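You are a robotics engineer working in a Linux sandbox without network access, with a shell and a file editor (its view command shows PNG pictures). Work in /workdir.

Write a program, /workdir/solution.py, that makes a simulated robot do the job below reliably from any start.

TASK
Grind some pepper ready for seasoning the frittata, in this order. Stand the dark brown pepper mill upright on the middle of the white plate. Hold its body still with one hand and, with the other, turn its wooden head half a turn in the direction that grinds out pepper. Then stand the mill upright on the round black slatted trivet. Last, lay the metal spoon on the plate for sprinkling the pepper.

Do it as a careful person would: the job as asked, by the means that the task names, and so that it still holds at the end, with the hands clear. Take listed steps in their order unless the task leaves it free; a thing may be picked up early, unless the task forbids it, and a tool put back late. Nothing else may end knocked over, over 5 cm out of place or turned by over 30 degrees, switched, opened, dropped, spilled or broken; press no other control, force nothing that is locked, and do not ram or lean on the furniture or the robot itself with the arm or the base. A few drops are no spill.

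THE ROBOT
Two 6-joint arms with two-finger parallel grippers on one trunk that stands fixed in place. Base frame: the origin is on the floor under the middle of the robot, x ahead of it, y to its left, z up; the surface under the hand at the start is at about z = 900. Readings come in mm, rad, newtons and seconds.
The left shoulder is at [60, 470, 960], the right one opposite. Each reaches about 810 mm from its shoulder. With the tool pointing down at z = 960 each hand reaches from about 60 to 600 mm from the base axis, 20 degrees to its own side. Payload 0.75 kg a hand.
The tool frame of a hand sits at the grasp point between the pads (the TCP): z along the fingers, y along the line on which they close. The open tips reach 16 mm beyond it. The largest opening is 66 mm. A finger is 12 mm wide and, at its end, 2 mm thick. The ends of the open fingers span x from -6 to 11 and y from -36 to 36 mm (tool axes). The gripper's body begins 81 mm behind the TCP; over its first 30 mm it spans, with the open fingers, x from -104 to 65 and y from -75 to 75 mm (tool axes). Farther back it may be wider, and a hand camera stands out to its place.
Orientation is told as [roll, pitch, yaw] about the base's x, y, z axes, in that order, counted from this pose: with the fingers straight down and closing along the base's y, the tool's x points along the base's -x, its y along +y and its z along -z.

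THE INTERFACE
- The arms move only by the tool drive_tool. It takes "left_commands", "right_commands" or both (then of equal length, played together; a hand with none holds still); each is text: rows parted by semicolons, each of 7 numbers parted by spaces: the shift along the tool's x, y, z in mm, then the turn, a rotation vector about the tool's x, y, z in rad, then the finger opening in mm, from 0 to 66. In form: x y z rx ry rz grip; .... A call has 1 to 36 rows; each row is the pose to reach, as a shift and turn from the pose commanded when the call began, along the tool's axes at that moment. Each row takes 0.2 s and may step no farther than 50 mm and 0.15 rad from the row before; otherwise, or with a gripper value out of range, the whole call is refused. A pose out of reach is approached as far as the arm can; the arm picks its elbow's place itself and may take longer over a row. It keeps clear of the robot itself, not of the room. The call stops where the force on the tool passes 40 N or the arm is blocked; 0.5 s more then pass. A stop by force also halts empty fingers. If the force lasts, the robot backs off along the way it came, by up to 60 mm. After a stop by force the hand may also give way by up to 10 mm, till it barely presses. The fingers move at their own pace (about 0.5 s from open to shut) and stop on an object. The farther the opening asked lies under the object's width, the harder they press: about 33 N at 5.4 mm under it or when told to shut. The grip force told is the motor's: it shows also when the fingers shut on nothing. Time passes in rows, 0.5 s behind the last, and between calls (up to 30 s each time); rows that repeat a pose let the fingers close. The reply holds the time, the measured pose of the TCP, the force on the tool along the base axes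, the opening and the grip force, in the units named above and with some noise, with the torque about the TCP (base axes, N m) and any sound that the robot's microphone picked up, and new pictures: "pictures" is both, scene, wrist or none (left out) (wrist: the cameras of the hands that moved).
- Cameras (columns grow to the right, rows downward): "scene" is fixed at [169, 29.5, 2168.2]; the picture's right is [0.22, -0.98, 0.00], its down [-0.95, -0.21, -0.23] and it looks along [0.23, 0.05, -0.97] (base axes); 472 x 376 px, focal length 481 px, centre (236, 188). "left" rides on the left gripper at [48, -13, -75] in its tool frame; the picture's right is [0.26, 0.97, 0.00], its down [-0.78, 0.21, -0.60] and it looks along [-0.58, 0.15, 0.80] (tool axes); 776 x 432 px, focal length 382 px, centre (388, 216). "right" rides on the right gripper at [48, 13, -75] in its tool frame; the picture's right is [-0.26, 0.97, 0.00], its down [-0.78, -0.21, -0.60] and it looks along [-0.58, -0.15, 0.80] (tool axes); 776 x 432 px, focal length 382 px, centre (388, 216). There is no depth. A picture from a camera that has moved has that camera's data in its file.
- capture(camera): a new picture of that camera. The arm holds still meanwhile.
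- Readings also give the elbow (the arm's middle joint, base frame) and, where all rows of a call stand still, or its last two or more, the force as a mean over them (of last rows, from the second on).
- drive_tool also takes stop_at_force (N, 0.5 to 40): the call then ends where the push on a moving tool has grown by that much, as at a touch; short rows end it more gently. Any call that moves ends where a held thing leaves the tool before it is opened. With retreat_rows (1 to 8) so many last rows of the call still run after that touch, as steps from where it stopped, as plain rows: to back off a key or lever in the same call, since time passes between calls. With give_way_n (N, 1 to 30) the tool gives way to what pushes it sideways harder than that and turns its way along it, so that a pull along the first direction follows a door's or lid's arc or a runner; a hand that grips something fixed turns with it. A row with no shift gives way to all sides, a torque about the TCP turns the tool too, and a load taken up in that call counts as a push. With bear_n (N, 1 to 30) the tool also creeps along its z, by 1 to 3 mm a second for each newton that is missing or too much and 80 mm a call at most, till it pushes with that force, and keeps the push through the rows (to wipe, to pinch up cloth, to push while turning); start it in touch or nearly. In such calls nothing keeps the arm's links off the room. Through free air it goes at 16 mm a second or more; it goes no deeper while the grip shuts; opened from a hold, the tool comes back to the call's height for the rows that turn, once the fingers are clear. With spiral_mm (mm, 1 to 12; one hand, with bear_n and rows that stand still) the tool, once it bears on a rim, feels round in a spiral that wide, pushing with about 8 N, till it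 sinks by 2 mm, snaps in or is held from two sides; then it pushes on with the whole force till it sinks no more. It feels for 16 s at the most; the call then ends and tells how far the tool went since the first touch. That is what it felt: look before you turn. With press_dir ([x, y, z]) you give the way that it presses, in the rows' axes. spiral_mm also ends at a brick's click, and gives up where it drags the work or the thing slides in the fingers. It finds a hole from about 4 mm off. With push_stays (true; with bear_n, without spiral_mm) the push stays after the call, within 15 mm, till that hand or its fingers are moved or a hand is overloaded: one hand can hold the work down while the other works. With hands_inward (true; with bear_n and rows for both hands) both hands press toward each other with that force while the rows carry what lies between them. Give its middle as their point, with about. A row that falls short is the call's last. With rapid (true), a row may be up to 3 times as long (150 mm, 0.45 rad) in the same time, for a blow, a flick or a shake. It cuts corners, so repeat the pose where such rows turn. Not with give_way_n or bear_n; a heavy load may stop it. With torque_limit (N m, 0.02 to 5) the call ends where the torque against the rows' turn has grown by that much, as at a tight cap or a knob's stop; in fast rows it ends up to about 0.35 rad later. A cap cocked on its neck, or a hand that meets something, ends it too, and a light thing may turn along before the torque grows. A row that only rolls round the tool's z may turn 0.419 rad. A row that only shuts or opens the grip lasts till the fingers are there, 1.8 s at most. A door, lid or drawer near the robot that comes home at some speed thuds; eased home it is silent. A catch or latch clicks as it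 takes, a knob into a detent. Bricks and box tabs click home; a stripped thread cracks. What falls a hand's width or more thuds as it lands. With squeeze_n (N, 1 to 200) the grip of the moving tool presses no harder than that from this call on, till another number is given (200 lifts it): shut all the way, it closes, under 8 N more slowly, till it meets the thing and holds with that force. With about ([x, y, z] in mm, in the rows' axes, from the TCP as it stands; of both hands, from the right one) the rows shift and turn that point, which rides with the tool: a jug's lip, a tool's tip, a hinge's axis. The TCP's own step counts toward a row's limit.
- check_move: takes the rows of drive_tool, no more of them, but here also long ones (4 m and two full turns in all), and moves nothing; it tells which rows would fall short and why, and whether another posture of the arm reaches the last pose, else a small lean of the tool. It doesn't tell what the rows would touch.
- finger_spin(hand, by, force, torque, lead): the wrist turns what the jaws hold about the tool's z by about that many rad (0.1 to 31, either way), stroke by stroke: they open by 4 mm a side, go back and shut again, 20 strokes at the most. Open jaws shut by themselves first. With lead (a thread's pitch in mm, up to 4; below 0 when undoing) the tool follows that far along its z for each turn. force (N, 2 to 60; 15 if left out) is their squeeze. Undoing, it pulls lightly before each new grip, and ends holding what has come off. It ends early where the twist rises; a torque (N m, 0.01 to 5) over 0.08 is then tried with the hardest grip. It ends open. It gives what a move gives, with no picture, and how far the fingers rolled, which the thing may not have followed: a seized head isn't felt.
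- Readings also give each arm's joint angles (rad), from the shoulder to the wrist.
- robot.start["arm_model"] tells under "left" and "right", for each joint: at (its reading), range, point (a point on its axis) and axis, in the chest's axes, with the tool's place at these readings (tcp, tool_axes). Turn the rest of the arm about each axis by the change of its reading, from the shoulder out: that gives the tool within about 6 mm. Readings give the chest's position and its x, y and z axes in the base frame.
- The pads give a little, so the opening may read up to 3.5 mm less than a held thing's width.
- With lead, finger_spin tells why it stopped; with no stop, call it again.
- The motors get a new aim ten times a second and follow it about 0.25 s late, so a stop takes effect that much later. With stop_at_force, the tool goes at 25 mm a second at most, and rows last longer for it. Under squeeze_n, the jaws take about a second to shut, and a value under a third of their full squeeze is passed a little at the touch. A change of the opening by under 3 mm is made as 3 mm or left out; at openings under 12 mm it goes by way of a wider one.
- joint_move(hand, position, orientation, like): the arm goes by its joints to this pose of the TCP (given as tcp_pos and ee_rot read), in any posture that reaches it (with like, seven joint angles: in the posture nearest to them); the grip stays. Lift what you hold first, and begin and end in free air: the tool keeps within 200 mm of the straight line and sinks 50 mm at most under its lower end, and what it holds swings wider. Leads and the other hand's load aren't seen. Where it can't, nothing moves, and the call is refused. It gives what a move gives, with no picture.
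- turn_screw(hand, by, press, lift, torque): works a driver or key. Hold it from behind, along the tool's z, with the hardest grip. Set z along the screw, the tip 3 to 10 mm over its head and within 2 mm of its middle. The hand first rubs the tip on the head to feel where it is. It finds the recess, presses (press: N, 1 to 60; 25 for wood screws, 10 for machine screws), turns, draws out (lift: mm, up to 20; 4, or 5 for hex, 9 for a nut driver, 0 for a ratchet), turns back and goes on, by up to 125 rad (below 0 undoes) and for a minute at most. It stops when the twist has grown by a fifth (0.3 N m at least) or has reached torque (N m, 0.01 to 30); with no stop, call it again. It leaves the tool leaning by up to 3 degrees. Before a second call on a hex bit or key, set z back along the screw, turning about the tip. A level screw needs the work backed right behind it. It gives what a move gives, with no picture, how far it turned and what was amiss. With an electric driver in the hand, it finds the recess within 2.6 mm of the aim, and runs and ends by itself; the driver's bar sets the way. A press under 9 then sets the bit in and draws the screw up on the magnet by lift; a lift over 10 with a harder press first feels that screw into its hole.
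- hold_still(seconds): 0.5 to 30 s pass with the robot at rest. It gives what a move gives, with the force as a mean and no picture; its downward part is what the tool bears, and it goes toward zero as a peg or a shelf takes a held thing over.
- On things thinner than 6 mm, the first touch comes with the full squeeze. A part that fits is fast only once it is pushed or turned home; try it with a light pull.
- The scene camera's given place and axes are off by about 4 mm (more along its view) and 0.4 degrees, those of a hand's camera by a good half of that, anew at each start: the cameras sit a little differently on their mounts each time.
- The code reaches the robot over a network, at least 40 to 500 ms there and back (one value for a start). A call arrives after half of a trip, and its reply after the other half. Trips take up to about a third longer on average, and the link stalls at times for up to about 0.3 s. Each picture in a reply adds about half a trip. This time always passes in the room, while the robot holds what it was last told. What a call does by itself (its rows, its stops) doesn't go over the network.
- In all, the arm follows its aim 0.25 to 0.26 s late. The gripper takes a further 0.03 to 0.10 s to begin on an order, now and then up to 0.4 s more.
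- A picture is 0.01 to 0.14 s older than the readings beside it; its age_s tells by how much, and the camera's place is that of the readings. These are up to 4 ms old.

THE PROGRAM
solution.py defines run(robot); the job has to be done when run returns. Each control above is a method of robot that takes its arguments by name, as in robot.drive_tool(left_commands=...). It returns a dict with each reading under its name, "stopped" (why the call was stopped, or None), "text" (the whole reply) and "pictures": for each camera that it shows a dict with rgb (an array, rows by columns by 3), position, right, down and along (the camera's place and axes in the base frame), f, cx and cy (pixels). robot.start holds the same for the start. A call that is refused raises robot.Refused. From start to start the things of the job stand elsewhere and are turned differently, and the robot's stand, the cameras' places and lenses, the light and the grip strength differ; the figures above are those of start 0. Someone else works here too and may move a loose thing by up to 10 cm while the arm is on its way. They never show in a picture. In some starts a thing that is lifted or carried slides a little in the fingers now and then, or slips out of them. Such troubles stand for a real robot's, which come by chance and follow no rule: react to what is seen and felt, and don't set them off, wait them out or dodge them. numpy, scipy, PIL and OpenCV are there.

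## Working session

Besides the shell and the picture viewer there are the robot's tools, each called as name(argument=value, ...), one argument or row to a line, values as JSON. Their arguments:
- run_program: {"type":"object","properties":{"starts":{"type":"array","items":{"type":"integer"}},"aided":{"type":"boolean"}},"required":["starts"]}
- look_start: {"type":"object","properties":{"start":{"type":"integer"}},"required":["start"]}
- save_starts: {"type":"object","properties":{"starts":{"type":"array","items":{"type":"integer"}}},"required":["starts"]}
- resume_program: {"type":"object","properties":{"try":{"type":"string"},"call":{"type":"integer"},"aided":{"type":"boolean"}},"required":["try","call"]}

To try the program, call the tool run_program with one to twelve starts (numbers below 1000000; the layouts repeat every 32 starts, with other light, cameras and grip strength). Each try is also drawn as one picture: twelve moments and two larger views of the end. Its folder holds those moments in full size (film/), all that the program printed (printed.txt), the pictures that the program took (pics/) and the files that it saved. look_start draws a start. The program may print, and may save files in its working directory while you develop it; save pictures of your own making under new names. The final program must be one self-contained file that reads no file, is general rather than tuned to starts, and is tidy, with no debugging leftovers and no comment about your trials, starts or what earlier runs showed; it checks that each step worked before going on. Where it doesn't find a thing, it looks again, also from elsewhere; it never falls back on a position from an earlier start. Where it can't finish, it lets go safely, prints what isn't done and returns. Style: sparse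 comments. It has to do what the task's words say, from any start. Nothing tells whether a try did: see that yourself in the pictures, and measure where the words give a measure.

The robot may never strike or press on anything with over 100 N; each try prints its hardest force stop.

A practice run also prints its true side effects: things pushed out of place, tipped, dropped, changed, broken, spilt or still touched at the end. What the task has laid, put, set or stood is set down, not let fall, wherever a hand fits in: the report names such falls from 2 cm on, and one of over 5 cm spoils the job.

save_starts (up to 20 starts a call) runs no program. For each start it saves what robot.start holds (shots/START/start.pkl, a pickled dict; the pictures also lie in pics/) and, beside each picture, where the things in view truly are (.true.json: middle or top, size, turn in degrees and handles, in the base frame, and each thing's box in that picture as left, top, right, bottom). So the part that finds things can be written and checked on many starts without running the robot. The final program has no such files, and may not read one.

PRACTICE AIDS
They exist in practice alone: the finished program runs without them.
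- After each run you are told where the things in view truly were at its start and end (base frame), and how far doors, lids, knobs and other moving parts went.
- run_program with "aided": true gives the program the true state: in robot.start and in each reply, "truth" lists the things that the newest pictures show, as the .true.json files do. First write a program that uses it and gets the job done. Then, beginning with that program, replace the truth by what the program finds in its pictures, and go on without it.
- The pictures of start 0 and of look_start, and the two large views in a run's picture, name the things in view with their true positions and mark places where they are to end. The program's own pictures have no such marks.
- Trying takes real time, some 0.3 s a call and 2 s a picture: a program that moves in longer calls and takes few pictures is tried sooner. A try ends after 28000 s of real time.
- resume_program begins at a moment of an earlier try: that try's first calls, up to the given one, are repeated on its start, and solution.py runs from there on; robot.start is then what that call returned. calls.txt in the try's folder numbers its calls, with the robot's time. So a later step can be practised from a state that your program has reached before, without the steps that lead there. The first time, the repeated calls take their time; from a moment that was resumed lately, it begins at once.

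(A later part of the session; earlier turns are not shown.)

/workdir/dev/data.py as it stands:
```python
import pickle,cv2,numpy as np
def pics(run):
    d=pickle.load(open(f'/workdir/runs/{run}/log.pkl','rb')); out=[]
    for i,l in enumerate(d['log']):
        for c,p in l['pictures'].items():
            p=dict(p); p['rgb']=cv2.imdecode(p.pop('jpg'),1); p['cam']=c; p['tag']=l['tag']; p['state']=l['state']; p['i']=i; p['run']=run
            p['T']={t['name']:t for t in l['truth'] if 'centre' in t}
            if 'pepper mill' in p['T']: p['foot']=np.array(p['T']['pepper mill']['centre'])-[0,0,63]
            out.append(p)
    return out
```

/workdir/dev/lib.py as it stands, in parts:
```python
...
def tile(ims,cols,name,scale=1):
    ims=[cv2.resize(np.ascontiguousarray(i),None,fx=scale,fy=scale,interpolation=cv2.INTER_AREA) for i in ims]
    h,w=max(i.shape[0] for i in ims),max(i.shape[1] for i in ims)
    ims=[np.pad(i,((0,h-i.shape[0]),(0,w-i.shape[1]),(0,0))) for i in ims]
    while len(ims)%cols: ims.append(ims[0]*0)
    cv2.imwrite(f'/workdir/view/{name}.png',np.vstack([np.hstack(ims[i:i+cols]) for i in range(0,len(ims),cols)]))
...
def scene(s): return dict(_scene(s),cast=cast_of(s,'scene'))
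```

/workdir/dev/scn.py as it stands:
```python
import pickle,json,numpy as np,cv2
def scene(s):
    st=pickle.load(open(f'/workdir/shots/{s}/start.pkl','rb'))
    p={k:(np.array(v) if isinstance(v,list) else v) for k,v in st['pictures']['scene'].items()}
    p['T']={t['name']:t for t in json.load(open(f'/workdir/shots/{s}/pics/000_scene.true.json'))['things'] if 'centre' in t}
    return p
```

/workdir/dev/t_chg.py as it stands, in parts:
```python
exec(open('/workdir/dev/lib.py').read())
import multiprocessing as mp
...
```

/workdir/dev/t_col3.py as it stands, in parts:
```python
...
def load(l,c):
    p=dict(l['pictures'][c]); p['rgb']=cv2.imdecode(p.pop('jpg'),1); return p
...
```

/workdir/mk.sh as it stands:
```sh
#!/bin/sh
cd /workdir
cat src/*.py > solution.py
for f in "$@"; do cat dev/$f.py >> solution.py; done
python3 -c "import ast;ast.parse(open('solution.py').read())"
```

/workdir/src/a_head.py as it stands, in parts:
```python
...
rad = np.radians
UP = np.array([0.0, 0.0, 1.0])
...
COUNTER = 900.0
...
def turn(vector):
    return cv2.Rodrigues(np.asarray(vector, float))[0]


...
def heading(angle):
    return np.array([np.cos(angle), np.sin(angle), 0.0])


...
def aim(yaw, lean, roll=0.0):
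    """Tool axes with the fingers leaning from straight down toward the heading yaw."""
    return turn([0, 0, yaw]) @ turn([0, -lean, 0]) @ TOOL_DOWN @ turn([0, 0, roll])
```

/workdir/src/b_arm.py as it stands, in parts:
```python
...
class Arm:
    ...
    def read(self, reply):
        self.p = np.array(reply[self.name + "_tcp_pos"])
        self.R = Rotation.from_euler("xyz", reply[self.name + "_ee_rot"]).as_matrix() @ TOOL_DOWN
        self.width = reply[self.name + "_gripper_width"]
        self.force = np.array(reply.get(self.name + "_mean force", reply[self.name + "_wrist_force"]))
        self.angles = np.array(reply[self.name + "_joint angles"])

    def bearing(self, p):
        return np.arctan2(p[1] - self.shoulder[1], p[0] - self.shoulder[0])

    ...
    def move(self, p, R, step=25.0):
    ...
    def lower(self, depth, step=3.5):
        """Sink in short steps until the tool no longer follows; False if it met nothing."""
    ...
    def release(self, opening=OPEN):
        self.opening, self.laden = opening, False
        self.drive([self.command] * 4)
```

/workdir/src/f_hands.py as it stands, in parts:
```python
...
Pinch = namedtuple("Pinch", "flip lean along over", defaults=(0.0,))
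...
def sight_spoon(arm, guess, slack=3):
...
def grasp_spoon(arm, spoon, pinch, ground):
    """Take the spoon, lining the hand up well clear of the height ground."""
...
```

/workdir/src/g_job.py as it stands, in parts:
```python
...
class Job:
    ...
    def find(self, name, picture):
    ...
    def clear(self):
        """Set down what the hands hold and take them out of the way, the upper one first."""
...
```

```bash
cd /workdir && for d in runs/038_start14 runs/039_start3; do echo == $d; grep -n -B14 -A10 "held thing" $d/trace.txt | cut -c1-200 | head -60; done
```

```text
== runs/038_start14
64-[57] see_spoon 0.50 [ 299.6 -413.   917. ] 44
65-[57] fit_spoon 0.81 [ 305.1 -405.9  908.3] d [ 5.5  7.2 -8.7] 43
66-[58] move right [ 275.9 -433.2  963.2] err [-0.4 -0.2 -2.1] [ 0.1  0.2 -0.1] lean 10 st 0.46 w 65.5 F [-0. -1.  7.]
67-[59] fit_spoon 0.80 [ 303.3 -406.   906.2] d [-1.8 -0.1 -2. ] 42
68-[60] move right [ 299.4 -409.5  933.1] err [ 0.8 -1.7  1.2] [-0.1 -0.1  0.2] lean 10 st 0.45 w 33.9 F [-10.  -3.  -1.]
69-[61] fit_spoon 0.72 [ 301.5 -405.6  905. ] d [-1.8  0.3 -1.3] 41
70-[61] fit_spoon 0.82 [ 300.5 -407.4  905.8] d [-2.8 -1.4 -0.4] 42
71-[62] move right [ 296.6 -410.8  932.7] err [-0.  -0.9  1.1] [-0.1 -0.2  0.3] lean 10 st 0.45 w 30.8 F [13.  1.  1.]
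72-[63] fit_spoon 0.76 [ 300.8 -407.3  905.6] d [ 0.4  0.1 -0.2] 42
73-[70] STOPPED drive_tool stopped in row 3 (right hand): the force on the tool passed its limit at 54 N (the readings are from after the stop); the commanded pose is now the measured one
74-[71] lower right True [ 296.1 -411.   918.5] F [6. 3. 3.] z [933.8, 933.8, 931.0, 927.8, 924.7, 920.1, 918.3, 918.1, 918.3, 918.5]
75-[72] move right [ 297.  -410.8  921.5] err [-1.   0.3  0. ] [-0.1 -0.  -0.1] lean 10 st 0.44 w 30.8 F [-10.  -3.  -4.]
76-[73] grip right (14,) w 6.2 [ 296.5 -410.4  921.8]
77-[74] move right [ 296.5 -410.4  965.8] err [-0.7 -1.2  1.4] [ 0.3 -0.2 -0.3] lean 10 st 0.49 w 6.2 F [  3.   1. -10.]
78:[75] STOPPED drive_tool stopped in row 8 (right hand): the held thing left the tool; the commanded pose is now the measured one
79:[76] FAILED the right arm stopped: stopped in row 8 (right hand): the held thing left the tool; the commanded pose is now the measured one
80-[79] move right [ 332.4 -293.1 1002. ] err [ 1.9 -1.5 -0.5] [ 0.   0.2 -0.5] lean 10 st 0.62 w 65.5 F [ 1.  2. -9.]
81-[80] move right [ 328.2 -300.3 1038. ] err [ 0.2 -1.1 -0.8] [ 0.1 -0.2 -0.3] lean 10 st 0.65 w 65.5 F [ 2.  2. -9.]
82-[81] move right [ 316.7 -360.4 1159.9] err [ 2.  -1.9  1.6] [-0.2  0.  -0.4] lean 11 st 0.77 w 65.5 F [ 2.  2. -7.]
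83-[82] move right [ 294.9 -470.1 1189.9] err [-1.4 -0.1 -0.3] [0.2 0.  0.2] lean 0 st 0.81 w 65.5 F [-10.   1. -13.]
84-[83]    TRUE spoon [322.0, -352.0, 909.0] tilt 14 yaw 41.0
85-[83] see_plate 0.71 [ 386.9 -144.   924. ] 0
86-[83] see_spoon 0.21 [320.1 -79.3 920. ] 72
87-[83] see_spoon 0.36 [ 292.3 -372.5  910. ] 220
88-[83] see_spoon 0.65 [ 323.1 -345.6  917. ] 40
89-[84] move right [ 250.3 -406.6 1037. ] err [-2.8  1.6  0.7] [-0.1 -0.3  0.3] lean 10 st 0.53 w 65.5 F [10.  2.  6.]
--
128-[115] fit_spoon 0.58 [ 312.4 -411.6  898.6] d [ 2.8  1.8 -9.7] 33
129-[115] fit_spoon 0.77 [ 300.5 -417.3  908.2] d [-9.  -3.9 -0. ] 35
130-[116] move right [ 296.3 -420.3  935.1] err [ 0.5  0.7 -1. ] [-0.1 -0.   0.1] lean 10 st 0.45 w 33.9 F [-1. -1.  5.]
131-[117] fit_spoon 0.45 [ 301.3 -416.7  906.5] d [ 0.7  0.6 -1.7] 32
132-[117] fit_spoon 0.73 [ 304.8 -415.   900.8] d [ 4.2  2.3 -7.4] 35
133-[124] STOPPED drive_tool stopped in row 3 (right hand): the force on the tool passed its limit at 48 N (the readings are from after the stop); the commanded pose is now the measured one
134-[125] lower right True [ 297.3 -421.4  918.2] F [5. 3. 1.] z [934.1, 934.1, 930.7, 927.3, 923.6, 919.5, 918.0, 917.8, 918.1, 918.2]
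135-[126] move right [ 300.5 -418.   921.2] err [-0.5 -1.6  0.3] [-0.  -0.1  0.2] lean 10 st 0.44 w 30.8 F [-10.  -2.  -4.]
136-[127] grip right (14,) w 6.2 [ 300.9 -419.   921.8]
137-[128] move right [ 300.9 -419.   965.8] err [-1.  -0.1  0.6] [-0. -0. -0.] lean 10 st 0.49 w 6.2 F [  3.  -1. -10.]
138-[129] move right [ 391.7 -141.8  958.9] err [ 0.8  0.7 -1.6] [0.  0.1 0.4] lean 10 st 0.78 w 6.2 F [-11. -12.  -4.]
139-[130]    TRUE spoon [391.0, -140.0, 944.0] tilt 20 yaw 53.0
140-[130] see_plate 0.60 [ 386.8 -143.9  924. ] 0
141-[131] move right [ 391.6 -141.5  946.9] err [-1.1  0.3 -3.4] [-0.2  0.2  0.4] lean 10 st 0.78 w 6.2 F [2. 1. 6.]
142:[136] STOPPED drive_tool stopped in row 3 (right hand): the held thing left the tool; the commanded pose is now the measured one
143-[137] lower right True [ 389.9 -141.6  926. ] F [-7. -5. -4.] z [966.4, 957.3, 957.3, 943.5, 938.7, 936.4, 934.0, 933.3, 925.9, 926.0]
144-[139] move right [ 385.  -147.9  962.4] err [-0.6 -1.  -0.3] [-0.2  0.2 -0.1] lean 10 st 0.77 w 32.0 F [ 1.  1. -9.]
145-[140] move right [ 379.  -154.2  998.6] err [0.9 0.5 1.8] [ 0.1 -0.1  0. ] lean 9 st 0.79 w 32.0 F [ 1.  0. -9.]
146-[141] move right [ 350.1 -264.4 1159.9] err [ 2.4 -2.4  2.3] [ 0.2 -0.  -0.5] lean 9 st 0.84 w 65.9 F [ 0.  1. -8.]
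147-[142] move right [ 294.9 -470.1 1189.9] err [ 1.3  0.7 -0.1] [-0.  -0.5 -0.1] lean 0 st 0.81 w 65.9 F [8. 1. 3.]
148-[143]    TRUE spoon [379.0, -136.0, 922.0] tilt 16 yaw 61.0
149-[143] see_plate 0.72 [ 386.8 -144.1  924. ] 0
150-[143] see_spoon 0.74 [ 381.5 -128.7  920. ] 60
151-[143] see_spoon 0.29 [ 530.6 -642.2  910. ] 212
152-[143] see_spoon 0.72 [ 382.9 -128.7  917. ] 60
== runs/039_start3
58-[57] see_plate 0.82 [ 353.1 -227.1  924. ] 0
59-[57] see_spoon 0.25 [ 291.6 -157.4  920. ] 72
60-[57] see_spoon 0.61 [ 394.6 -415.1  910. ] 344
61-[57] see_spoon 0.64 [ 395.7 -411.9  917. ] 344
62-[58] move right [ 304.4 -385.7 1037. ] err [-1.2  0.6  3.7] [ 0.5 -0.6  0.3] lean 10 st 0.59 w 66.0 F [ 1. -1.  7.]
63-[59] see_spoon 0.65 [ 399.6 -393.9  917. ] 342
64-[59] fit_spoon 0.85 [ 400.1 -394.4  916. ] d [ 0.5 -0.5 -1. ] -18
65-[60] move right [ 362.1 -381.9  970.9] err [-2.4  0.5 -1.4] [-0.   0.3  0.5] lean 10 st 0.58 w 66.0 F [-10.  -3.  -1.]
66-[61] fit_spoon 0.86 [ 402.9 -396.1  910.8] d [ 2.8 -1.7 -5.3] -18
67-[62] move right [ 397.9 -394.4  937.6] err [-1.3  1.1 -3.2] [-0.1  0.2  0.1] lean 10 st 0.60 w 32.0 F [-13.  -3.  -2.]
68-[63] fit_spoon 0.86 [ 401.8 -395.9  908.6] d [-1.1  0.2 -2.1] -18
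69-[70] lower right True [ 397.  -394.9  918.4] F [-4.  1. 11.] z [969.5, 934.4, 934.4, 930.9, 928.0, 925.2, 921.0, 918.5, 918.2, 918.4]
70-[71] move right [ 396.8 -394.2  921.4] err [0.3 0.3 2. ] [ 0.1 -0.5  0. ] lean 10 st 0.58 w 32.0 F [  1.  -1. -10.]
71-[72] grip right (14,) w 6.8 [ 397.7 -392.3  924.5]
72:[73] STOPPED drive_tool stopped in row 7 (right hand): the held thing left the tool; the commanded pose is now the measured one
73:[74] FAILED the right arm stopped: stopped in row 7 (right hand): the held thing left the tool; the commanded pose is now the measured one
74-[77] move right [ 389.3 -390.5 1007.3] err [-0.1  1.8  0.6] [ 0.2 -0.1  0. ] lean 11 st 0.64 w 66.0 F [  2.  -0. -10.]
75-[78] move right [ 380.7 -387.7 1044.3] err [ 0.7 -3.   0.3] [-0.   0.  -0.3] lean 11 st 0.67 w 66.0 F [  2.  -1. -10.]
76-[79] move right [ 351.1 -418.5 1160. ] err [-1.3  1.6 -0.8] [-0.  -0.1  0.2] lean 11 st 0.78 w 66.0 F [ 1.  1. -9.]
77-[80] move right [ 294.8 -470.  1190. ] err [ 0.2 -0.3 -0.1] [-0.1 -0.4 -0.3] lean 0 st 0.81 w 66.0 F [  1.   1. -10.]
78-[81]    TRUE spoon [390.0, -392.0, 909.0] tilt 14 yaw -15.0
79-[81] see_plate 0.82 [ 353.1 -227.1  924. ] 0
80-[81] see_spoon 0.25 [ 283.  -162.7  920. ] 80
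81-[81] see_spoon 0.62 [ 383.5 -407.5  910. ] 344
82-[81] see_spoon 0.66 [ 381.  -403.1  917. ] 344
83-[82] move right [ 289.7 -376.9 1037. ] err [ 0.3  2.6 -0.3] [ 0.2 -0.3  0.5] lean 10 st 0.58 w 66.0 F [ 1. -1.  8.]
```

```bash
cd /workdir && grep -l "held thing" runs/*/trace.txt runs/*/printed.txt 2>/dev/null; echo; ls runs | sed 's/_start.*//' | uniq -c | tr '\n' ' '; echo; grep -h "grip right (14" runs/03[5-9]*/trace.txt | awk '{print $6}' | sort -n | uniq -c | tr '\n' ' '; echo; grep -h "grip right (14" runs/02*/trace.txt runs/01*/trace.txt| awk '{print $6}' | sort -n | uniq -c | tr '\n' ' '
```

```text
runs/011_start9/trace.txt
runs/013_start5/trace.txt
runs/013_start9/trace.txt
runs/022_start37/trace.txt
runs/023_start42/trace.txt
runs/024_start55/trace.txt
runs/025_start39/trace.txt
runs/038_start14/trace.txt
runs/039_start3/trace.txt
runs/013_start9/printed.txt
runs/022_start37/printed.txt
runs/024_start55/printed.txt
runs/025_start39/printed.txt
runs/038_start14/printed.txt
runs/039_start3/printed.txt

      1 003       1 004       2 005       1 006       1 007       4 008       3 011       1 012       8 013       4 014       4 015      10 016       4 017       2 018       4 019       1 020      10 021       6 022       6 023       5 024       8 025      12 026      12 027       3 029       1 030       1 031       1 035       8 036       6 037       5 038       4 039 
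      1 0.2       1 1.7       1 1.9       2 3.4       1 3.7       2 3.8       1 3.9       1 4.1       1 4.2       1 4.3       2 4.6       3 4.7       1 5.0       2 5.1       2 5.2       1 5.5       2 5.6       4 5.8      13 5.9       7 6.0       4 6.1      14 6.2       1 6.3       2 6.4       4 6.5       5 6.6       2 6.7       5 6.8       4 7.0       3 7.1       2 7.2       3 7.3       2 7.4       1 7.6       1 7.8       2 10.5       2 10.6 
      2 0.0       1 0.4       1 2.1       1 2.7       1 3.4       2 3.6       1 4.0       2 4.2       3 4.4       2 4.5       2 4.6       5 4.7       7 4.8       1 4.9       1 5.0       5 5.1       3 5.2       1 5.3       1 5.5       4 5.7       4 5.8       4 5.9       3 6.0       3 6.1       4 6.2       4 6.4       1 6.5       1 6.6       3 6.7       2 6.8       2 7.0       1 7.3       1 7.6       1 8.1       2 8.3       1 8.4       1 8.5       1 9.3       1 9.7 # Notes (dev only)
```

```bash
cd /workdir && for d in 022_start37 023_start42 024_start55 025_start39; do echo == $d; grep -n -B3 -m1 "held thing" runs/$d/trace.txt | cut -c1-170; done; grep -h Setback runs/026*/printed.txt runs/027*/printed.txt | sort | uniq -c; ls runs/038_start14/pics | sed -n 1,60p | tr '\n' ' '
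```

```text
== 022_start37
55-[40] see_mill wrist 0.70 foot [547.2 143.  946.3] d [ 5.2 -1.7 -5.5] axis [-44.9 -35.6]
56-[40] feel_grasp waist [1.  0.6 5.3] lean 66.4 side -1.5
57-[41] move left [481.   93.  965.7] err [-0.4  0.4 -4.9] [0.4 0.4 0.2] lean 28 st 0.88 w 39.5 F [  1.  -1. -10.]
58:[42] STOPPED drive_tool stopped in row 9 (left hand): the held thing left the tool; the commanded pose is now the measured one
== 023_start42
267-[188] fit_spoon 0.49 [389.2 -83.1 911.5] d [2.7 2.1 1.4] -132
268-[188] fit_spoon 0.53 [390.  -82.2 911.5] d [3.5 3.1 1.4] -131
269-[191] lower right True [384.8 -87.9 940.1] F [-6. -7.  3.] z [1033.2, 970.9, 970.9, 943.5, 943.5, 941.1, 941.1, 940.9, 940.4, 940.1]
270:[192] STOPPED drive_tool stopped in row 3 (right hand): the held thing left the tool; the commanded pose is now the measured one
== 024_start55
285-[211] lower right True [401.  -42.8 936.2] F [-4. -4.  1.] z [943.7, 943.7, 944.8, 944.8, 941.8, 939.3, 936.4, 936.3, 936.1, 936.2]
286-[212] grip right (14,) w 9.3 [401.6 -44.7 935.8]
287-[213] move right [401.6 -44.7 979.8] err [ 0.  -0.2 -2.9] [-0.1 -0.   0.1] lean 26 st 0.84 w 9.3 F [ -1.  -2. -10.]
288:[214] STOPPED drive_tool stopped in row 5 (right hand): the held thing left the tool; the commanded pose is now the measured one
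== 025_start39
47-[41] fit_spoon 0.66 [380.7  -7.1 916. ] d [-0.2 -0.7  1. ] 43
48-[47] lower right True [357.9 -26.2 941.6] F [-1. -4.  1.] z [951.2, 951.2, 951.7, 951.7, 948.9, 945.1, 942.0, 941.7, 941.5, 941.6]
49-[48] grip right (14,) w 8.3 [359.4 -28.8 942.2]
50:[49] STOPPED drive_tool stopped in row 5 (right hand): the held thing left the tool; the commanded pose is now the measured one
      3 Setback: the fingers did not close on the spoon's handle.
      5 Setback: the mill would not stand on the plate.
      7 Setback: the spoon is not where it was.
000_left.json 000_left.png 000_right.json 000_right.png 000_scene.json 000_scene.png 003_scene.json 003_scene.png 005_right.json 005_right.png 008_right.json 008_right.png 010_right.json 010_right.png 034_scene.json 034_scene.png 036_right.json 036_right.png 039_right.json 039_right.png 041_right.json 041_right.png 068_scene.json 068_scene.png 071_right.json 071_right.png 073_right.json 073_right.png 075_right.json 075_right.png 078_right.json 078_right.png 103_scene.json 103_scene.png 105_right.json 105_right.png 108_right.json 108_right.png 110_right.json 110_right.png 136_scene.json 136_scene.png 138_right.json 138_right.png 140_right.json 140_right.png 143_right.json 143_right.png 158_scene.json 158_scene.png 172_scene.json 172_scene.png 
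```

```bash
cd /workdir && cat dev/x_pinch.py; cat runs/038_start14/printed.txt | tail -20; sed -n 66,80p runs/038_start14/calls.txt | cut -c1-160
```

```text
def _true(arm):
    r=arm.robot.capture(camera='right'); t=[t for t in r['truth'] if t['name']=='spoon' and 'centre' in t]
    return (np.array(t[0]['centre']),t[0]['yaw'],t[0]['tilt']) if t else (np.zeros(3),0,-1)
def _run(robot):
    job=Job(robot); arm=job.arms[1]; out=[]
    for k in range(8):
        try:
            v=k%4
            pic=job.scene(); job.find('plate',pic); spoon=job.find('spoon',pic)
            flip = np.pi * (np.cos(spoon.yaw - arm.bearing(spoon.place)) < 0); yaw = spoon.yaw + flip
            arm.move(spoon.place - 95 * heading(yaw) + 120 * UP, aim(yaw, rad(10)))
            spoon = sight_spoon(arm, spoon, 10); pinch=Pinch(flip,rad(17),-10. if v==3 else 3.); ground=COUNTER
            def hover(spoon):
                p, R = spoon_pose(spoon, pinch, 18)
                return np.r_[p[:2], max(p[2], ground + 27)], R
            p, R = hover(spoon)
            arm.move(np.r_[spoon.place[:2], p[2] + 28] - (100 if pinch.flip else 40) * heading(spoon.yaw + pinch.flip), R)
            spoon = sight_spoon(arm, spoon, 6)
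            arm.opening = 32.0
            spoon=close_in(arm, spoon, hover, [6, 2.5, 8], sight_spoon)
            arm.lower(55); z=arm.p[2]
            def low(spoon):
                p, R = spoon_pose(spoon, pinch); return np.r_[p[:2], z+3], R
            if v in(1,3): arm.move(*low(spoon))
            if v==2: spoon=close_in(arm,spoon,low,[6,1.8,8],sight_spoon)
            s2=fit_spoon(arm.look(),spoon,3,rad(2.5)); off=(low(s2)[0]-arm.p)@arm.R[:,1]
            a=_true(arm); p0=arm.p; arm.grip(SPOON_SQUEEZE); b=_true(arm)
            out.append(f'P {v} flip {int(flip>0)} sc {s2.score:.2f} off {off:.1f} dz {p0[2]-z:.1f} hand {(arm.p-p0)@arm.R[:,1]:.1f} spoon {(b[0]-a[0])@arm.R[:,1]:.1f} tilt {b[2]} w {arm.width}')
            arm.release(32.)
        except Failed as e: out.append(f'P {v} FAILED {e}')
        job.clear()
    open('pinch.txt','w').write('\n'.join(out)+'\n')
Setback: the right arm stopped: stopped in row 8 (right hand): the held thing left the tool; the commanded pose is now the measured one.
True True
66 101.0 s drive_tool
67 102.3 s drive_tool
68 103.6 s drive_tool
69 104.8 s drive_tool
70 106.0 s drive_tool
71 106.8 s joint_move
72 108.1 s drive_tool
73 111.4 s drive_tool
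74 113.5 s drive_tool
75 116.2 s drive_tool
76 117.1 s joint_move
77 118.2 s drive_tool
78 120.1 s drive_tool
79 122.0 s drive_tool
80 123.9 s drive_tool
```

```bash
cd /workdir && cat > dev/x_carry.py <<'EOF'
def _true(arm):
    r=arm.robot.capture(camera='right'); t=[t for t in r['truth'] if t['name']=='spoon' and 'centre' in t]
    return (np.array(t[0]['centre']),t[0]['yaw'],t[0]['tilt']) if t else (np.zeros(3),0,-1)
VAR=[(-4.,3.,14),(3.,0.,14),(3.,3.,14),(-4.,0.,14)]
def _run(robot):
    job=Job(robot); arm=job.arms[1]; out=[]; spoon=None
    for k in range(16):
        along,over,sq=VAR[k%len(VAR)]
        globals()['SPOON_SQUEEZE']=sq
        try:
            if spoon is None:
                job.clear()
                pic=job.scene(); job.find('plate',pic); spoon=job.find('spoon',pic)
                flip = np.pi * (np.cos(spoon.yaw - arm.bearing(spoon.place)) < 0); yaw = spoon.yaw + flip
                arm.move(spoon.place - 95 * heading(yaw) + 120 * UP, aim(yaw, rad(10)))
                spoon = sight_spoon(arm, spoon, 10)
            grasp_spoon(arm,spoon,Pinch(flip,rad(10),along,over),COUNTER)
            p,R,w=arm.p,arm.R,arm.width; arm.laden=True
            a=_true(arm)
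            arm.move(p+44*UP,R,step=10)
            arm.move(p+44*UP+[60,200,0],turn([0,0,.5])@R,step=18)
            b=_true(arm); w2=arm.width
            arm.move(p+14*UP,R,step=18)
            arm.lower(40); st=arm.stopped
            arm.release(32.); arm.move(arm.p+30*UP,arm.R)
            out.append(f'C {along} {over} {sq} flip {int(flip>0)} z {p[2]} w {w} {w2} tilt {a[2]} {b[2]} {st or ""}'[:130])
        except Failed as e: out.append(f'C {along} {over} {sq} FAILED {e}'[:130]); spoon=None
    job.clear()
    open('carry.txt','w').write('\n'.join(out)+'\n')
EOF
./mk.sh hook x_carry
```

```text
(no output)
```

run_program(
  starts=[14,3,7,21],
  aided=true,
)

```text
start 14: the program ran to its end; ended at 610 s after 411 calls; force stops 0; side effects: none; picture: runs/040_start14/film.png
truly, at the start (base frame, mm): pepper mill middle [592.0, -132.0, 1001.0], turned -90.0 degrees; dinner plate middle [385.0, -150.0, 912.0], turned -90.0 degrees; pepper mill head middle [592.0, -132.0, 1090.0], turned to 0.0 degrees (shut 0.0, open 360.0); trivet top [438.0, 176.0, 918.0], turned 103.0 degrees; spoon middle [309.0, -380.0, 909.0], turned 47.0 degrees; oven temperature dial middle [219.0, 330.0, 796.0], turned to 0.0 degrees (shut 0.0, open 260.0); trivet middle [438.0, 176.0, 909.0], turned 103.0 degrees; salt mill head middle [630.0, -710.0, 1052.0], turned to 0.0 degrees (shut 0.0, open 360.0); table fork middle [679.0, -348.0, 1028.0], turned 63.0 degrees; courgette slice middle [638.0, -253.0, 984.0], turned -23.0 degrees; courgette slice middle [664.0, -283.0, 984.0], turned 156.0 degrees; pepper mill nut middle [592.0, -132.0, 1122.0], turned to 0.0 degrees (shut 0.0, open 180.0); front middle burner cap middle [675.0, 550.0, 924.0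], turned -90.0 degrees
truly, at the end (base frame, mm): pepper mill middle [592.0, -132.0, 1001.0], turned -90.0 degrees; dinner plate middle [380.0, -120.0, 912.0], turned -83.0 degrees; pepper mill head middle [592.0, -132.0, 1090.0], turned to 0.0 degrees (shut 0.0, open 360.0); trivet top [438.0, 176.0, 918.0], turned 103.0 degrees; spoon middle [296.0, -412.0, 909.0], turned -8.0 degrees; oven temperature dial middle [219.0, 330.0, 796.0], turned to 0.0 degrees (shut 0.0, open 260.0); trivet middle [438.0, 176.0, 909.0], turned 103.0 degrees; salt mill head middle [630.0, -710.0, 1052.0], turned to 0.0 degrees (shut 0.0, open 360.0); table fork middle [679.0, -348.0, 1028.0], turned 63.0 degrees
truly, parts that move: pepper mill head turns from 0 (shut) to 360 (open) degrees: 0 at the start, 0 to 0 on the way, 0 at the end; oven temperature dial turns from 0 (shut) to 260 (open) degrees: 0 at the start, 0 to 0 on the way, 0 at the end; salt mill head turns from 0 (shut) to 360 (open) degrees: 0 at the start, 0 to 0 on the way, 0 at the end; pepper mill nut turns from 0 (shut) to 180 (open) degrees: 0 at the start, 0 to 0 on the way, 0 at the end; top drawer unit drawer slides from 0 (shut) to 475 (open) mm: 0 at the start, 0 to 0 on the way, 0 at the end; second drawer unit drawer slides from 0 (shut) to 475 (open) mm: 0 at the start, 0 to 0 on the way, 0 at the end

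start 3: the program ran to its end; ended at 692 s after 392 calls; force stops 0; side effects: none; picture: runs/040_start3/film.png
truly, at the start (base frame, mm): pepper mill middle [592.0, -132.0, 1001.0], turned -90.0 degrees; dinner plate middle [358.0, -212.0, 912.0], turned 90.0 degrees; pepper mill head middle [592.0, -132.0, 1090.0], turned to 0.0 degrees (shut 0.0, open 360.0); trivet top [450.0, 115.0, 918.0], turned -176.0 degrees; spoon middle [362.0, -430.0, 909.0], turned -19.0 degrees; oven temperature dial middle [219.0, 330.0, 796.0], turned to 0.0 degrees (shut 0.0, open 260.0); salt mill head middle [630.0, -710.0, 1052.0], turned to 0.0 degrees (shut 0.0, open 360.0); oven mode dial middle [219.0, 670.0, 796.0], turned to 0.0 degrees (shut 0.0, open 270.0); table fork middle [679.0, -348.0, 1028.0], turned 63.0 degrees; courgette slice middle [638.0, -253.0, 984.0], turned -23.0 degrees; courgette slice middle [664.0, -283.0, 984.0], turned 156.0 degrees; pepper mill nut middle [592.0, -132.0, 1122.0], turned to 0.0 degrees (shut 0.0, open 180.0); front middle burner cap middle [675.0, 550.0, 924.0], turned -90.0 degrees
truly, at the end (base frame, mm): pepper mill middle [592.0, -132.0, 1001.0], turned -90.0 degrees; dinner plate middle [358.0, -212.0, 912.0], turned 90.0 degrees; pepper mill head middle [592.0, -132.0, 1090.0], turned to 0.0 degrees (shut 0.0, open 360.0); trivet top [450.0, 115.0, 918.0], turned -176.0 degrees; spoon middle [333.0, -520.0, 909.0], turned -74.0 degrees; oven temperature dial middle [219.0, 330.0, 796.0], turned to 0.0 degrees (shut 0.0, open 260.0); oven mode dial middle [219.0, 670.0, 796.0], turned to 0.0 degrees (shut 0.0, open 270.0); salt mill head middle [630.0, -710.0, 1052.0], turned to 0.0 degrees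 (shut 0.0, open 360.0); table fork middle [679.0, -348.0, 1028.0], turned 63.0 degrees
truly, parts that move: pepper mill head turns from 0 (shut) to 360 (open) degrees: 0 at the start, 0 to 0 on the way, 0 at the end; oven temperature dial turns from 0 (shut) to 260 (open) degrees: 0 at the start, 0 to 0 on the way, 0 at the end; salt mill head turns from 0 (shut) to 360 (open) degrees: 0 at the start, 0 to 0 on the way, 0 at the end; oven mode dial turns from 0 (shut) to 270 (open) degrees: 0 at the start, 0 to 0 on the way, 0 at the end; pepper mill nut turns from 0 (shut) to 180 (open) degrees: 0 at the start, 0 to 0 on the way, 0 at the end; top drawer unit drawer slides from 0 (shut) to 475 (open) mm: 0 at the start, 0 to 0 on the way, 0 at the end

start 7: the program ran to its end; ended at 647 s after 402 calls; force stops 0; side effects: none; picture: runs/040_start7/film.png
truly, at the start (base frame, mm): pepper mill middle [592.0, 118.0, 1001.0], turned -90.0 degrees; dinner plate middle [385.0, 100.0, 912.0], turned -90.0 degrees; pepper mill head middle [592.0, 118.0, 1090.0], turned to 0.0 degrees (shut 0.0, open 360.0); trivet top [352.0, 426.0, 918.0], turned -112.0 degrees; spoon middle [416.0, -216.0, 909.0], turned -36.0 degrees; trivet middle [352.0, 426.0, 909.0], turned -112.0 degrees; salt mill head middle [630.0, -460.0, 1052.0], turned to 0.0 degrees (shut 0.0, open 360.0); salt mill middle [630.0, -460.0, 963.0], turned -90.0 degrees; back left burner knob middle [598.0, 358.0, 917.0], turned to 0.0 degrees (shut 0.0, open 180.0); front left burner knob middle [658.0, 358.0, 917.0], turned to 0.0 degrees (shut 0.0, open 180.0)
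truly, at the end (base frame, mm): pepper mill middle [597.0, 120.0, 1001.0], turned -91.0 degrees; dinner plate middle [377.0, 105.0, 912.0], turned -86.0 degrees; pepper mill head middle [597.0, 120.0, 1090.0], turned to 0.0 degrees (shut 0.0, open 360.0); trivet top [352.0, 426.0, 918.0], turned -112.0 degrees; spoon middle [411.0, -172.0, 909.0], turned -80.0 degrees; trivet middle [352.0, 426.0, 909.0], turned -112.0 degrees; salt mill nut middle [630.0, -460.0, 1084.0], turned to 0.0 degrees (shut 0.0, open 180.0); salt mill head middle [630.0, -460.0, 1052.0], turned to 0.0 degrees (shut 0.0, open 360.0); back left burner knob middle [598.0, 358.0, 917.0], turned to 0.0 degrees (shut 0.0, open 180.0); salt mill middle [630.0, -460.0, 963.0], turned -90.0 degrees; front left burner knob middle [658.0, 358.0, 917.0], turned to 0.0 degrees (shut 0.0, open 180.0)
truly, parts that move: pepper mill head turns from 0 (shut) to 360 (open) degrees: 0 at the start, 0 to 0 on the way, 0 at the end; salt mill head turns from 0 (shut) to 360 (open) degrees: 0 at the start, 0 to 0 on the way, 0 at the end; back left burner knob turns from 0 (shut) to 180 (open) degrees: 0 at the start, 0 to 0 on the way, 0 at the end; front left burner knob turns from 0 (shut) to 180 (open) degrees: 0 at the start, 0 to 0 on the way, 0 at the end; pepper mill nut turns from 0 (shut) to 180 (open) degrees: 0 at the start, 0 to 0 on the way, 0 at the end; salt mill nut turns from 0 (shut) to 180 (open) degrees: 0 at the start, 0 to 0 on the way, 0 at the end

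start 21: the program ran to its end; ended at 641 s after 423 calls; force stops 0; side effects: none; picture: runs/040_start21/film.png
truly, at the start (base frame, mm): pepper mill middle [592.0, 68.0, 1001.0], turned -90.0 degrees; dinner plate middle [385.0, 50.0, 912.0], turned -90.0 degrees; pepper mill head middle [592.0, 68.0, 1090.0], turned to 0.0 degrees (shut 0.0, open 360.0); trivet top [384.0, 380.0, 918.0], turned 82.0 degrees; spoon middle [441.0, -247.0, 909.0], turned 50.0 degrees; trivet middle [384.0, 380.0, 909.0], turned 82.0 degrees; salt mill head middle [630.0, -510.0, 1052.0], turned to 0.0 degrees (shut 0.0, open 360.0); oven temperature dial middle [219.0, 530.0, 796.0], turned to 0.0 degrees (shut 0.0, open 260.0); salt mill middle [630.0, -510.0, 963.0], turned -90.0 degrees; back left burner knob middle [598.0, 308.0, 917.0], turned to 0.0 degrees (shut 0.0, open 180.0)
truly, at the end (base frame, mm): pepper mill middle [592.0, 68.0, 1001.0], turned -90.0 degrees; dinner plate middle [385.0, 50.0, 912.0], turned -90.0 degrees; pepper mill head middle [592.0, 68.0, 1090.0], turned to -0.0 degrees (shut 0.0, open 360.0); trivet top [384.0, 380.0, 918.0], turned 82.0 degrees; spoon middle [427.0, -243.0, 909.0], turned 73.0 degrees; trivet middle [384.0, 380.0, 909.0], turned 82.0 degrees; salt mill nut middle [630.0, -510.0, 1084.0], turned to 0.0 degrees (shut 0.0, open 180.0); salt mill head middle [630.0, -510.0, 1052.0], turned to 0.0 degrees (shut 0.0, open 360.0); oven temperature dial middle [219.0, 530.0, 796.0], turned to 0.0 degrees (shut 0.0, open 260.0); salt mill middle [630.0, -510.0, 963.0], turned -90.0 degrees; back left burner knob middle [598.0, 308.0, 917.0], turned to 0.0 degrees (shut 0.0, open 180.0)
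truly, parts that move: pepper mill head turns from 0 (shut) to 360 (open) degrees: 0 at the start, 0 to 0 on the way, -0 at the end; salt mill head turns from 0 (shut) to 360 (open) degrees: 0 at the start, 0 to 0 on the way, 0 at the end; oven temperature dial turns from 0 (shut) to 260 (open) degrees: 0 at the start, 0 to 0 on the way, 0 at the end; back left burner knob turns from 0 (shut) to 180 (open) degrees: 0 at the start, 0 to 0 on the way, 0 at the end; pepper mill nut turns from 0 (shut) to 180 (open) degrees: 0 at the start, 0 to 0 on the way, 0 at the end; oven mode dial turns from 0 (shut) to 270 (open) degrees: 0 at the start, 0 to 0 on the way, 0 at the end; top drawer unit drawer slides from 0 (shut) to 475 (open) mm: 0 at the start, 0 to 0 on the way, 0 at the end; salt mill nut turns from 0 (shut) to 180 (open) degrees: 0 at the start, 0 to 0 on the way, 0 at the end
```

```bash
cd /workdir && for d in runs/040_*; do echo == $d; cat $d/carry.txt; done
```

```text
== runs/040_start14
C -4.0 3.0 14 flip 0 z 922.7 w 6.6 6.6 tilt 1 4 
C 3.0 0.0 14 flip 0 z 918.2 w 4.7 4.7 tilt 6 8 
C 3.0 3.0 14 flip 0 z 922.5 w 5.9 5.9 tilt 8 8 
C -4.0 0.0 14 FAILED the fingers did not close on the spoon's handle
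C -4.0 3.0 14 flip 0 z 925.8 w 6.6 6.6 tilt 1 1 
C 3.0 0.0 14 flip 0 z 917.9 w 4.3 4.3 tilt 9 9 
C 3.0 3.0 14 flip 0 z 921.6 w 5.9 5.9 tilt 12 12 
C -4.0 0.0 14 flip 0 z 917.4 w 5.1 0.0 tilt 17 93 
C -4.0 3.0 14 FAILED the spoon is not where it was
C 3.0 0.0 14 flip 0 z 917.3 w 5.5 5.5 tilt 1 1 
C 3.0 3.0 14 flip 0 z 920.5 w 6.2 6.2 tilt 0 6 
C -4.0 0.0 14 flip 0 z 917.3 w 6.2 0.0 tilt 17 91 
C -4.0 3.0 14 FAILED the spoon is not where it was
C 3.0 0.0 14 flip 0 z 916.7 w 4.7 4.7 tilt 1 2 
C 3.0 3.0 14 FAILED the right arm stopped: stopped in row 7 (right hand): the held thing left the tool; the commanded pose is now 
C -4.0 0.0 14 flip 0 z 916.9 w 5.1 5.1 tilt 4 4 
== runs/040_start21
C -4.0 3.0 14 flip 0 z 921.3 w 7.0 7.0 tilt 7 9 
C 3.0 0.0 14 flip 0 z 918.2 w 5.9 5.9 tilt 2 33 
C 3.0 3.0 14 FAILED the spoon is not where it was
C -4.0 0.0 14 flip 0 z 918.3 w 6.2 1.6 tilt 16 97 
C -4.0 3.0 14 FAILED the spoon is not where it was
C 3.0 0.0 14 flip 0 z 918.0 w 5.9 5.5 tilt 1 6 
C 3.0 3.0 14 flip 0 z 922.3 w 5.9 5.9 tilt 2 12 
C -4.0 0.0 14 flip 0 z 918.5 w 6.2 6.2 tilt 18 16 
C -4.0 3.0 14 FAILED the spoon is not where it was
C 3.0 0.0 14 flip 0 z 918.0 w 5.5 5.1 tilt 10 21 
C 3.0 3.0 14 flip 0 z 923.2 w 7.4 7.4 tilt 14 21 
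C -4.0 0.0 14 flip 0 z 918.2 w 8.6 8.6 tilt 0 5 
C -4.0 3.0 14 FAILED the right arm stopped: stopped in row 4 (right hand): the held thing left the tool; the commanded pose is now
C 3.0 0.0 14 flip 0 z 918.2 w 3.5 3.1 tilt 20 19 
C 3.0 3.0 14 flip 0 z 922.5 w 4.7 4.7 tilt 14 26 
C -4.0 0.0 14 flip 0 z 917.9 w 3.5 3.5 tilt 9 10 
== runs/040_start3
C -4.0 3.0 14 flip 0 z 925.1 w 6.8 6.8 tilt 3 3 
C 3.0 0.0 14 flip 0 z 918.0 w 4.8 0.0 tilt 18 92 
C 3.0 3.0 14 flip 0 z 924.9 w 6.5 6.5 tilt 14 14 
C -4.0 0.0 14 FAILED the spoon is not where it was
C -4.0 3.0 14 flip 0 z 925.4 w 6.5 6.5 tilt 2 2 
C 3.0 0.0 14 flip 0 z 918.3 w 4.4 4.4 tilt 0 1 
C 3.0 3.0 14 flip 0 z 921.7 w 6.1 6.1 tilt 12 12 
C -4.0 0.0 14 flip 0 z 917.9 w 5.8 0.0 tilt 17 91 
C -4.0 3.0 14 FAILED the spoon is not where it was
C 3.0 0.0 14 flip 0 z 918.6 w 4.4 0.0 tilt 14 89 
C 3.0 3.0 14 FAILED the fingers did not close on the spoon's handle
C -4.0 0.0 14 FAILED the spoon is not where it was
C -4.0 3.0 14 flip 0 z 918.7 w 7.1 7.1 tilt 2 2 
C 3.0 0.0 14 flip 0 z 918.7 w 4.8 4.8 tilt 12 12 
C 3.0 3.0 14 flip 0 z 926.6 w 6.5 6.5 tilt 2 2 
C -4.0 0.0 14 flip 0 z 918.2 w 6.1 0.0 tilt 14 86 
== runs/040_start7
C -4.0 3.0 14 flip 0 z 919.3 w 6.7 6.7 tilt 18 30 
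C 3.0 0.0 14 flip 0 z 916.9 w 5.2 5.2 tilt 16 30 
C 3.0 3.0 14 FAILED the right arm stopped: stopped in row 6 (right hand): the held thing left the tool; the commanded pose is now 
C -4.0 0.0 14 flip 0 z 917.1 w 5.9 5.9 tilt 4 31 
C -4.0 3.0 14 flip 0 z 921.2 w 6.7 6.7 tilt 6 32 
C 3.0 0.0 14 flip 0 z 917.0 w 4.4 4.4 tilt 17 41 
C 3.0 3.0 14 flip 0 z 917.5 w 4.4 4.4 tilt 16 40 
C -4.0 0.0 14 flip 0 z 917.1 w 7.0 7.0 tilt 17 17 
C -4.0 3.0 14 FAILED the spoon is not where it was
C 3.0 0.0 14 flip 0 z 917.0 w 4.4 0.4 tilt 18 60 
C 3.0 3.0 14 FAILED the spoon is not where it was
C -4.0 0.0 14 flip 1 z 919.0 w 6.7 6.7 tilt 0 32 
C -4.0 3.0 14 flip 1 z 926.3 w 7.0 7.0 tilt 3 31 
C 3.0 0.0 14 flip 1 z 919.0 w 5.2 5.2 tilt 6 26 
C 3.0 3.0 14 flip 1 z 925.5 w 5.9 5.9 tilt 11 17 
C -4.0 0.0 14 FAILED the spoon is not where it was
```

```bash
cd /workdir && python3 -c "
import pickle
L=pickle.load(open('runs/040_start3/log.pkl','rb'))['log']
T=[t for l in L for t in l['truth'] if t['name']=='spoon']
print(T[4]);print(T[5]); print(T[12])
"; cat > /tmp/t.py <<'EOF'
exec(open('/workdir/dev/lib.py').read())
L=pickle.load(open('runs/040_start3/log.pkl','rb'))['log']
ims=[]
for l in L:
    if 'right' in l['pictures'] and l['state']['right_gripper_width']<12:
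        im=cv2.imdecode(l['pictures']['right']['jpg'],1)[...,::-1]
        t=[t for t in l['truth'] if t['name']=='spoon' and 'tilt' in t]
        im=np.ascontiguousarray(im[40:400,230:560]); cv2.putText(im,f"{l['state']['right_gripper_width']} t{t[0]['tilt'] if t else ''}",(5,20),0,.7,(0,0,255),2); ims.append(im)
tile(ims[:12],4,'a')
EOF
python3 /tmp/t.py
```

```text
{'name': 'spoon', 'centre': [363.0, -429.0, 910.0], 'size': [189.0, 39.0, 18.0], 'yaw': -19.0, 'tilt': 3, 'foot_top_z': [899.0, 920.0], 'handles': [[338.0, -420.0, 910.0]]}
{'name': 'spoon', 'centre': [424.0, -227.0, 953.0], 'size': [189.0, 39.0, 18.0], 'yaw': 10.0, 'tilt': 3, 'foot_top_z': [941.0, 965.0], 'handles': [[398.0, -232.0, 953.0]]}
{'name': 'spoon', 'centre': [353.0, -439.0, 909.0], 'size': [189.0, 39.0, 18.0], 'yaw': -34.0, 'tilt': 14, 'foot_top_z': [895.0, 924.0], 'handles': [[332.0, -424.0, 909.0]]}
```

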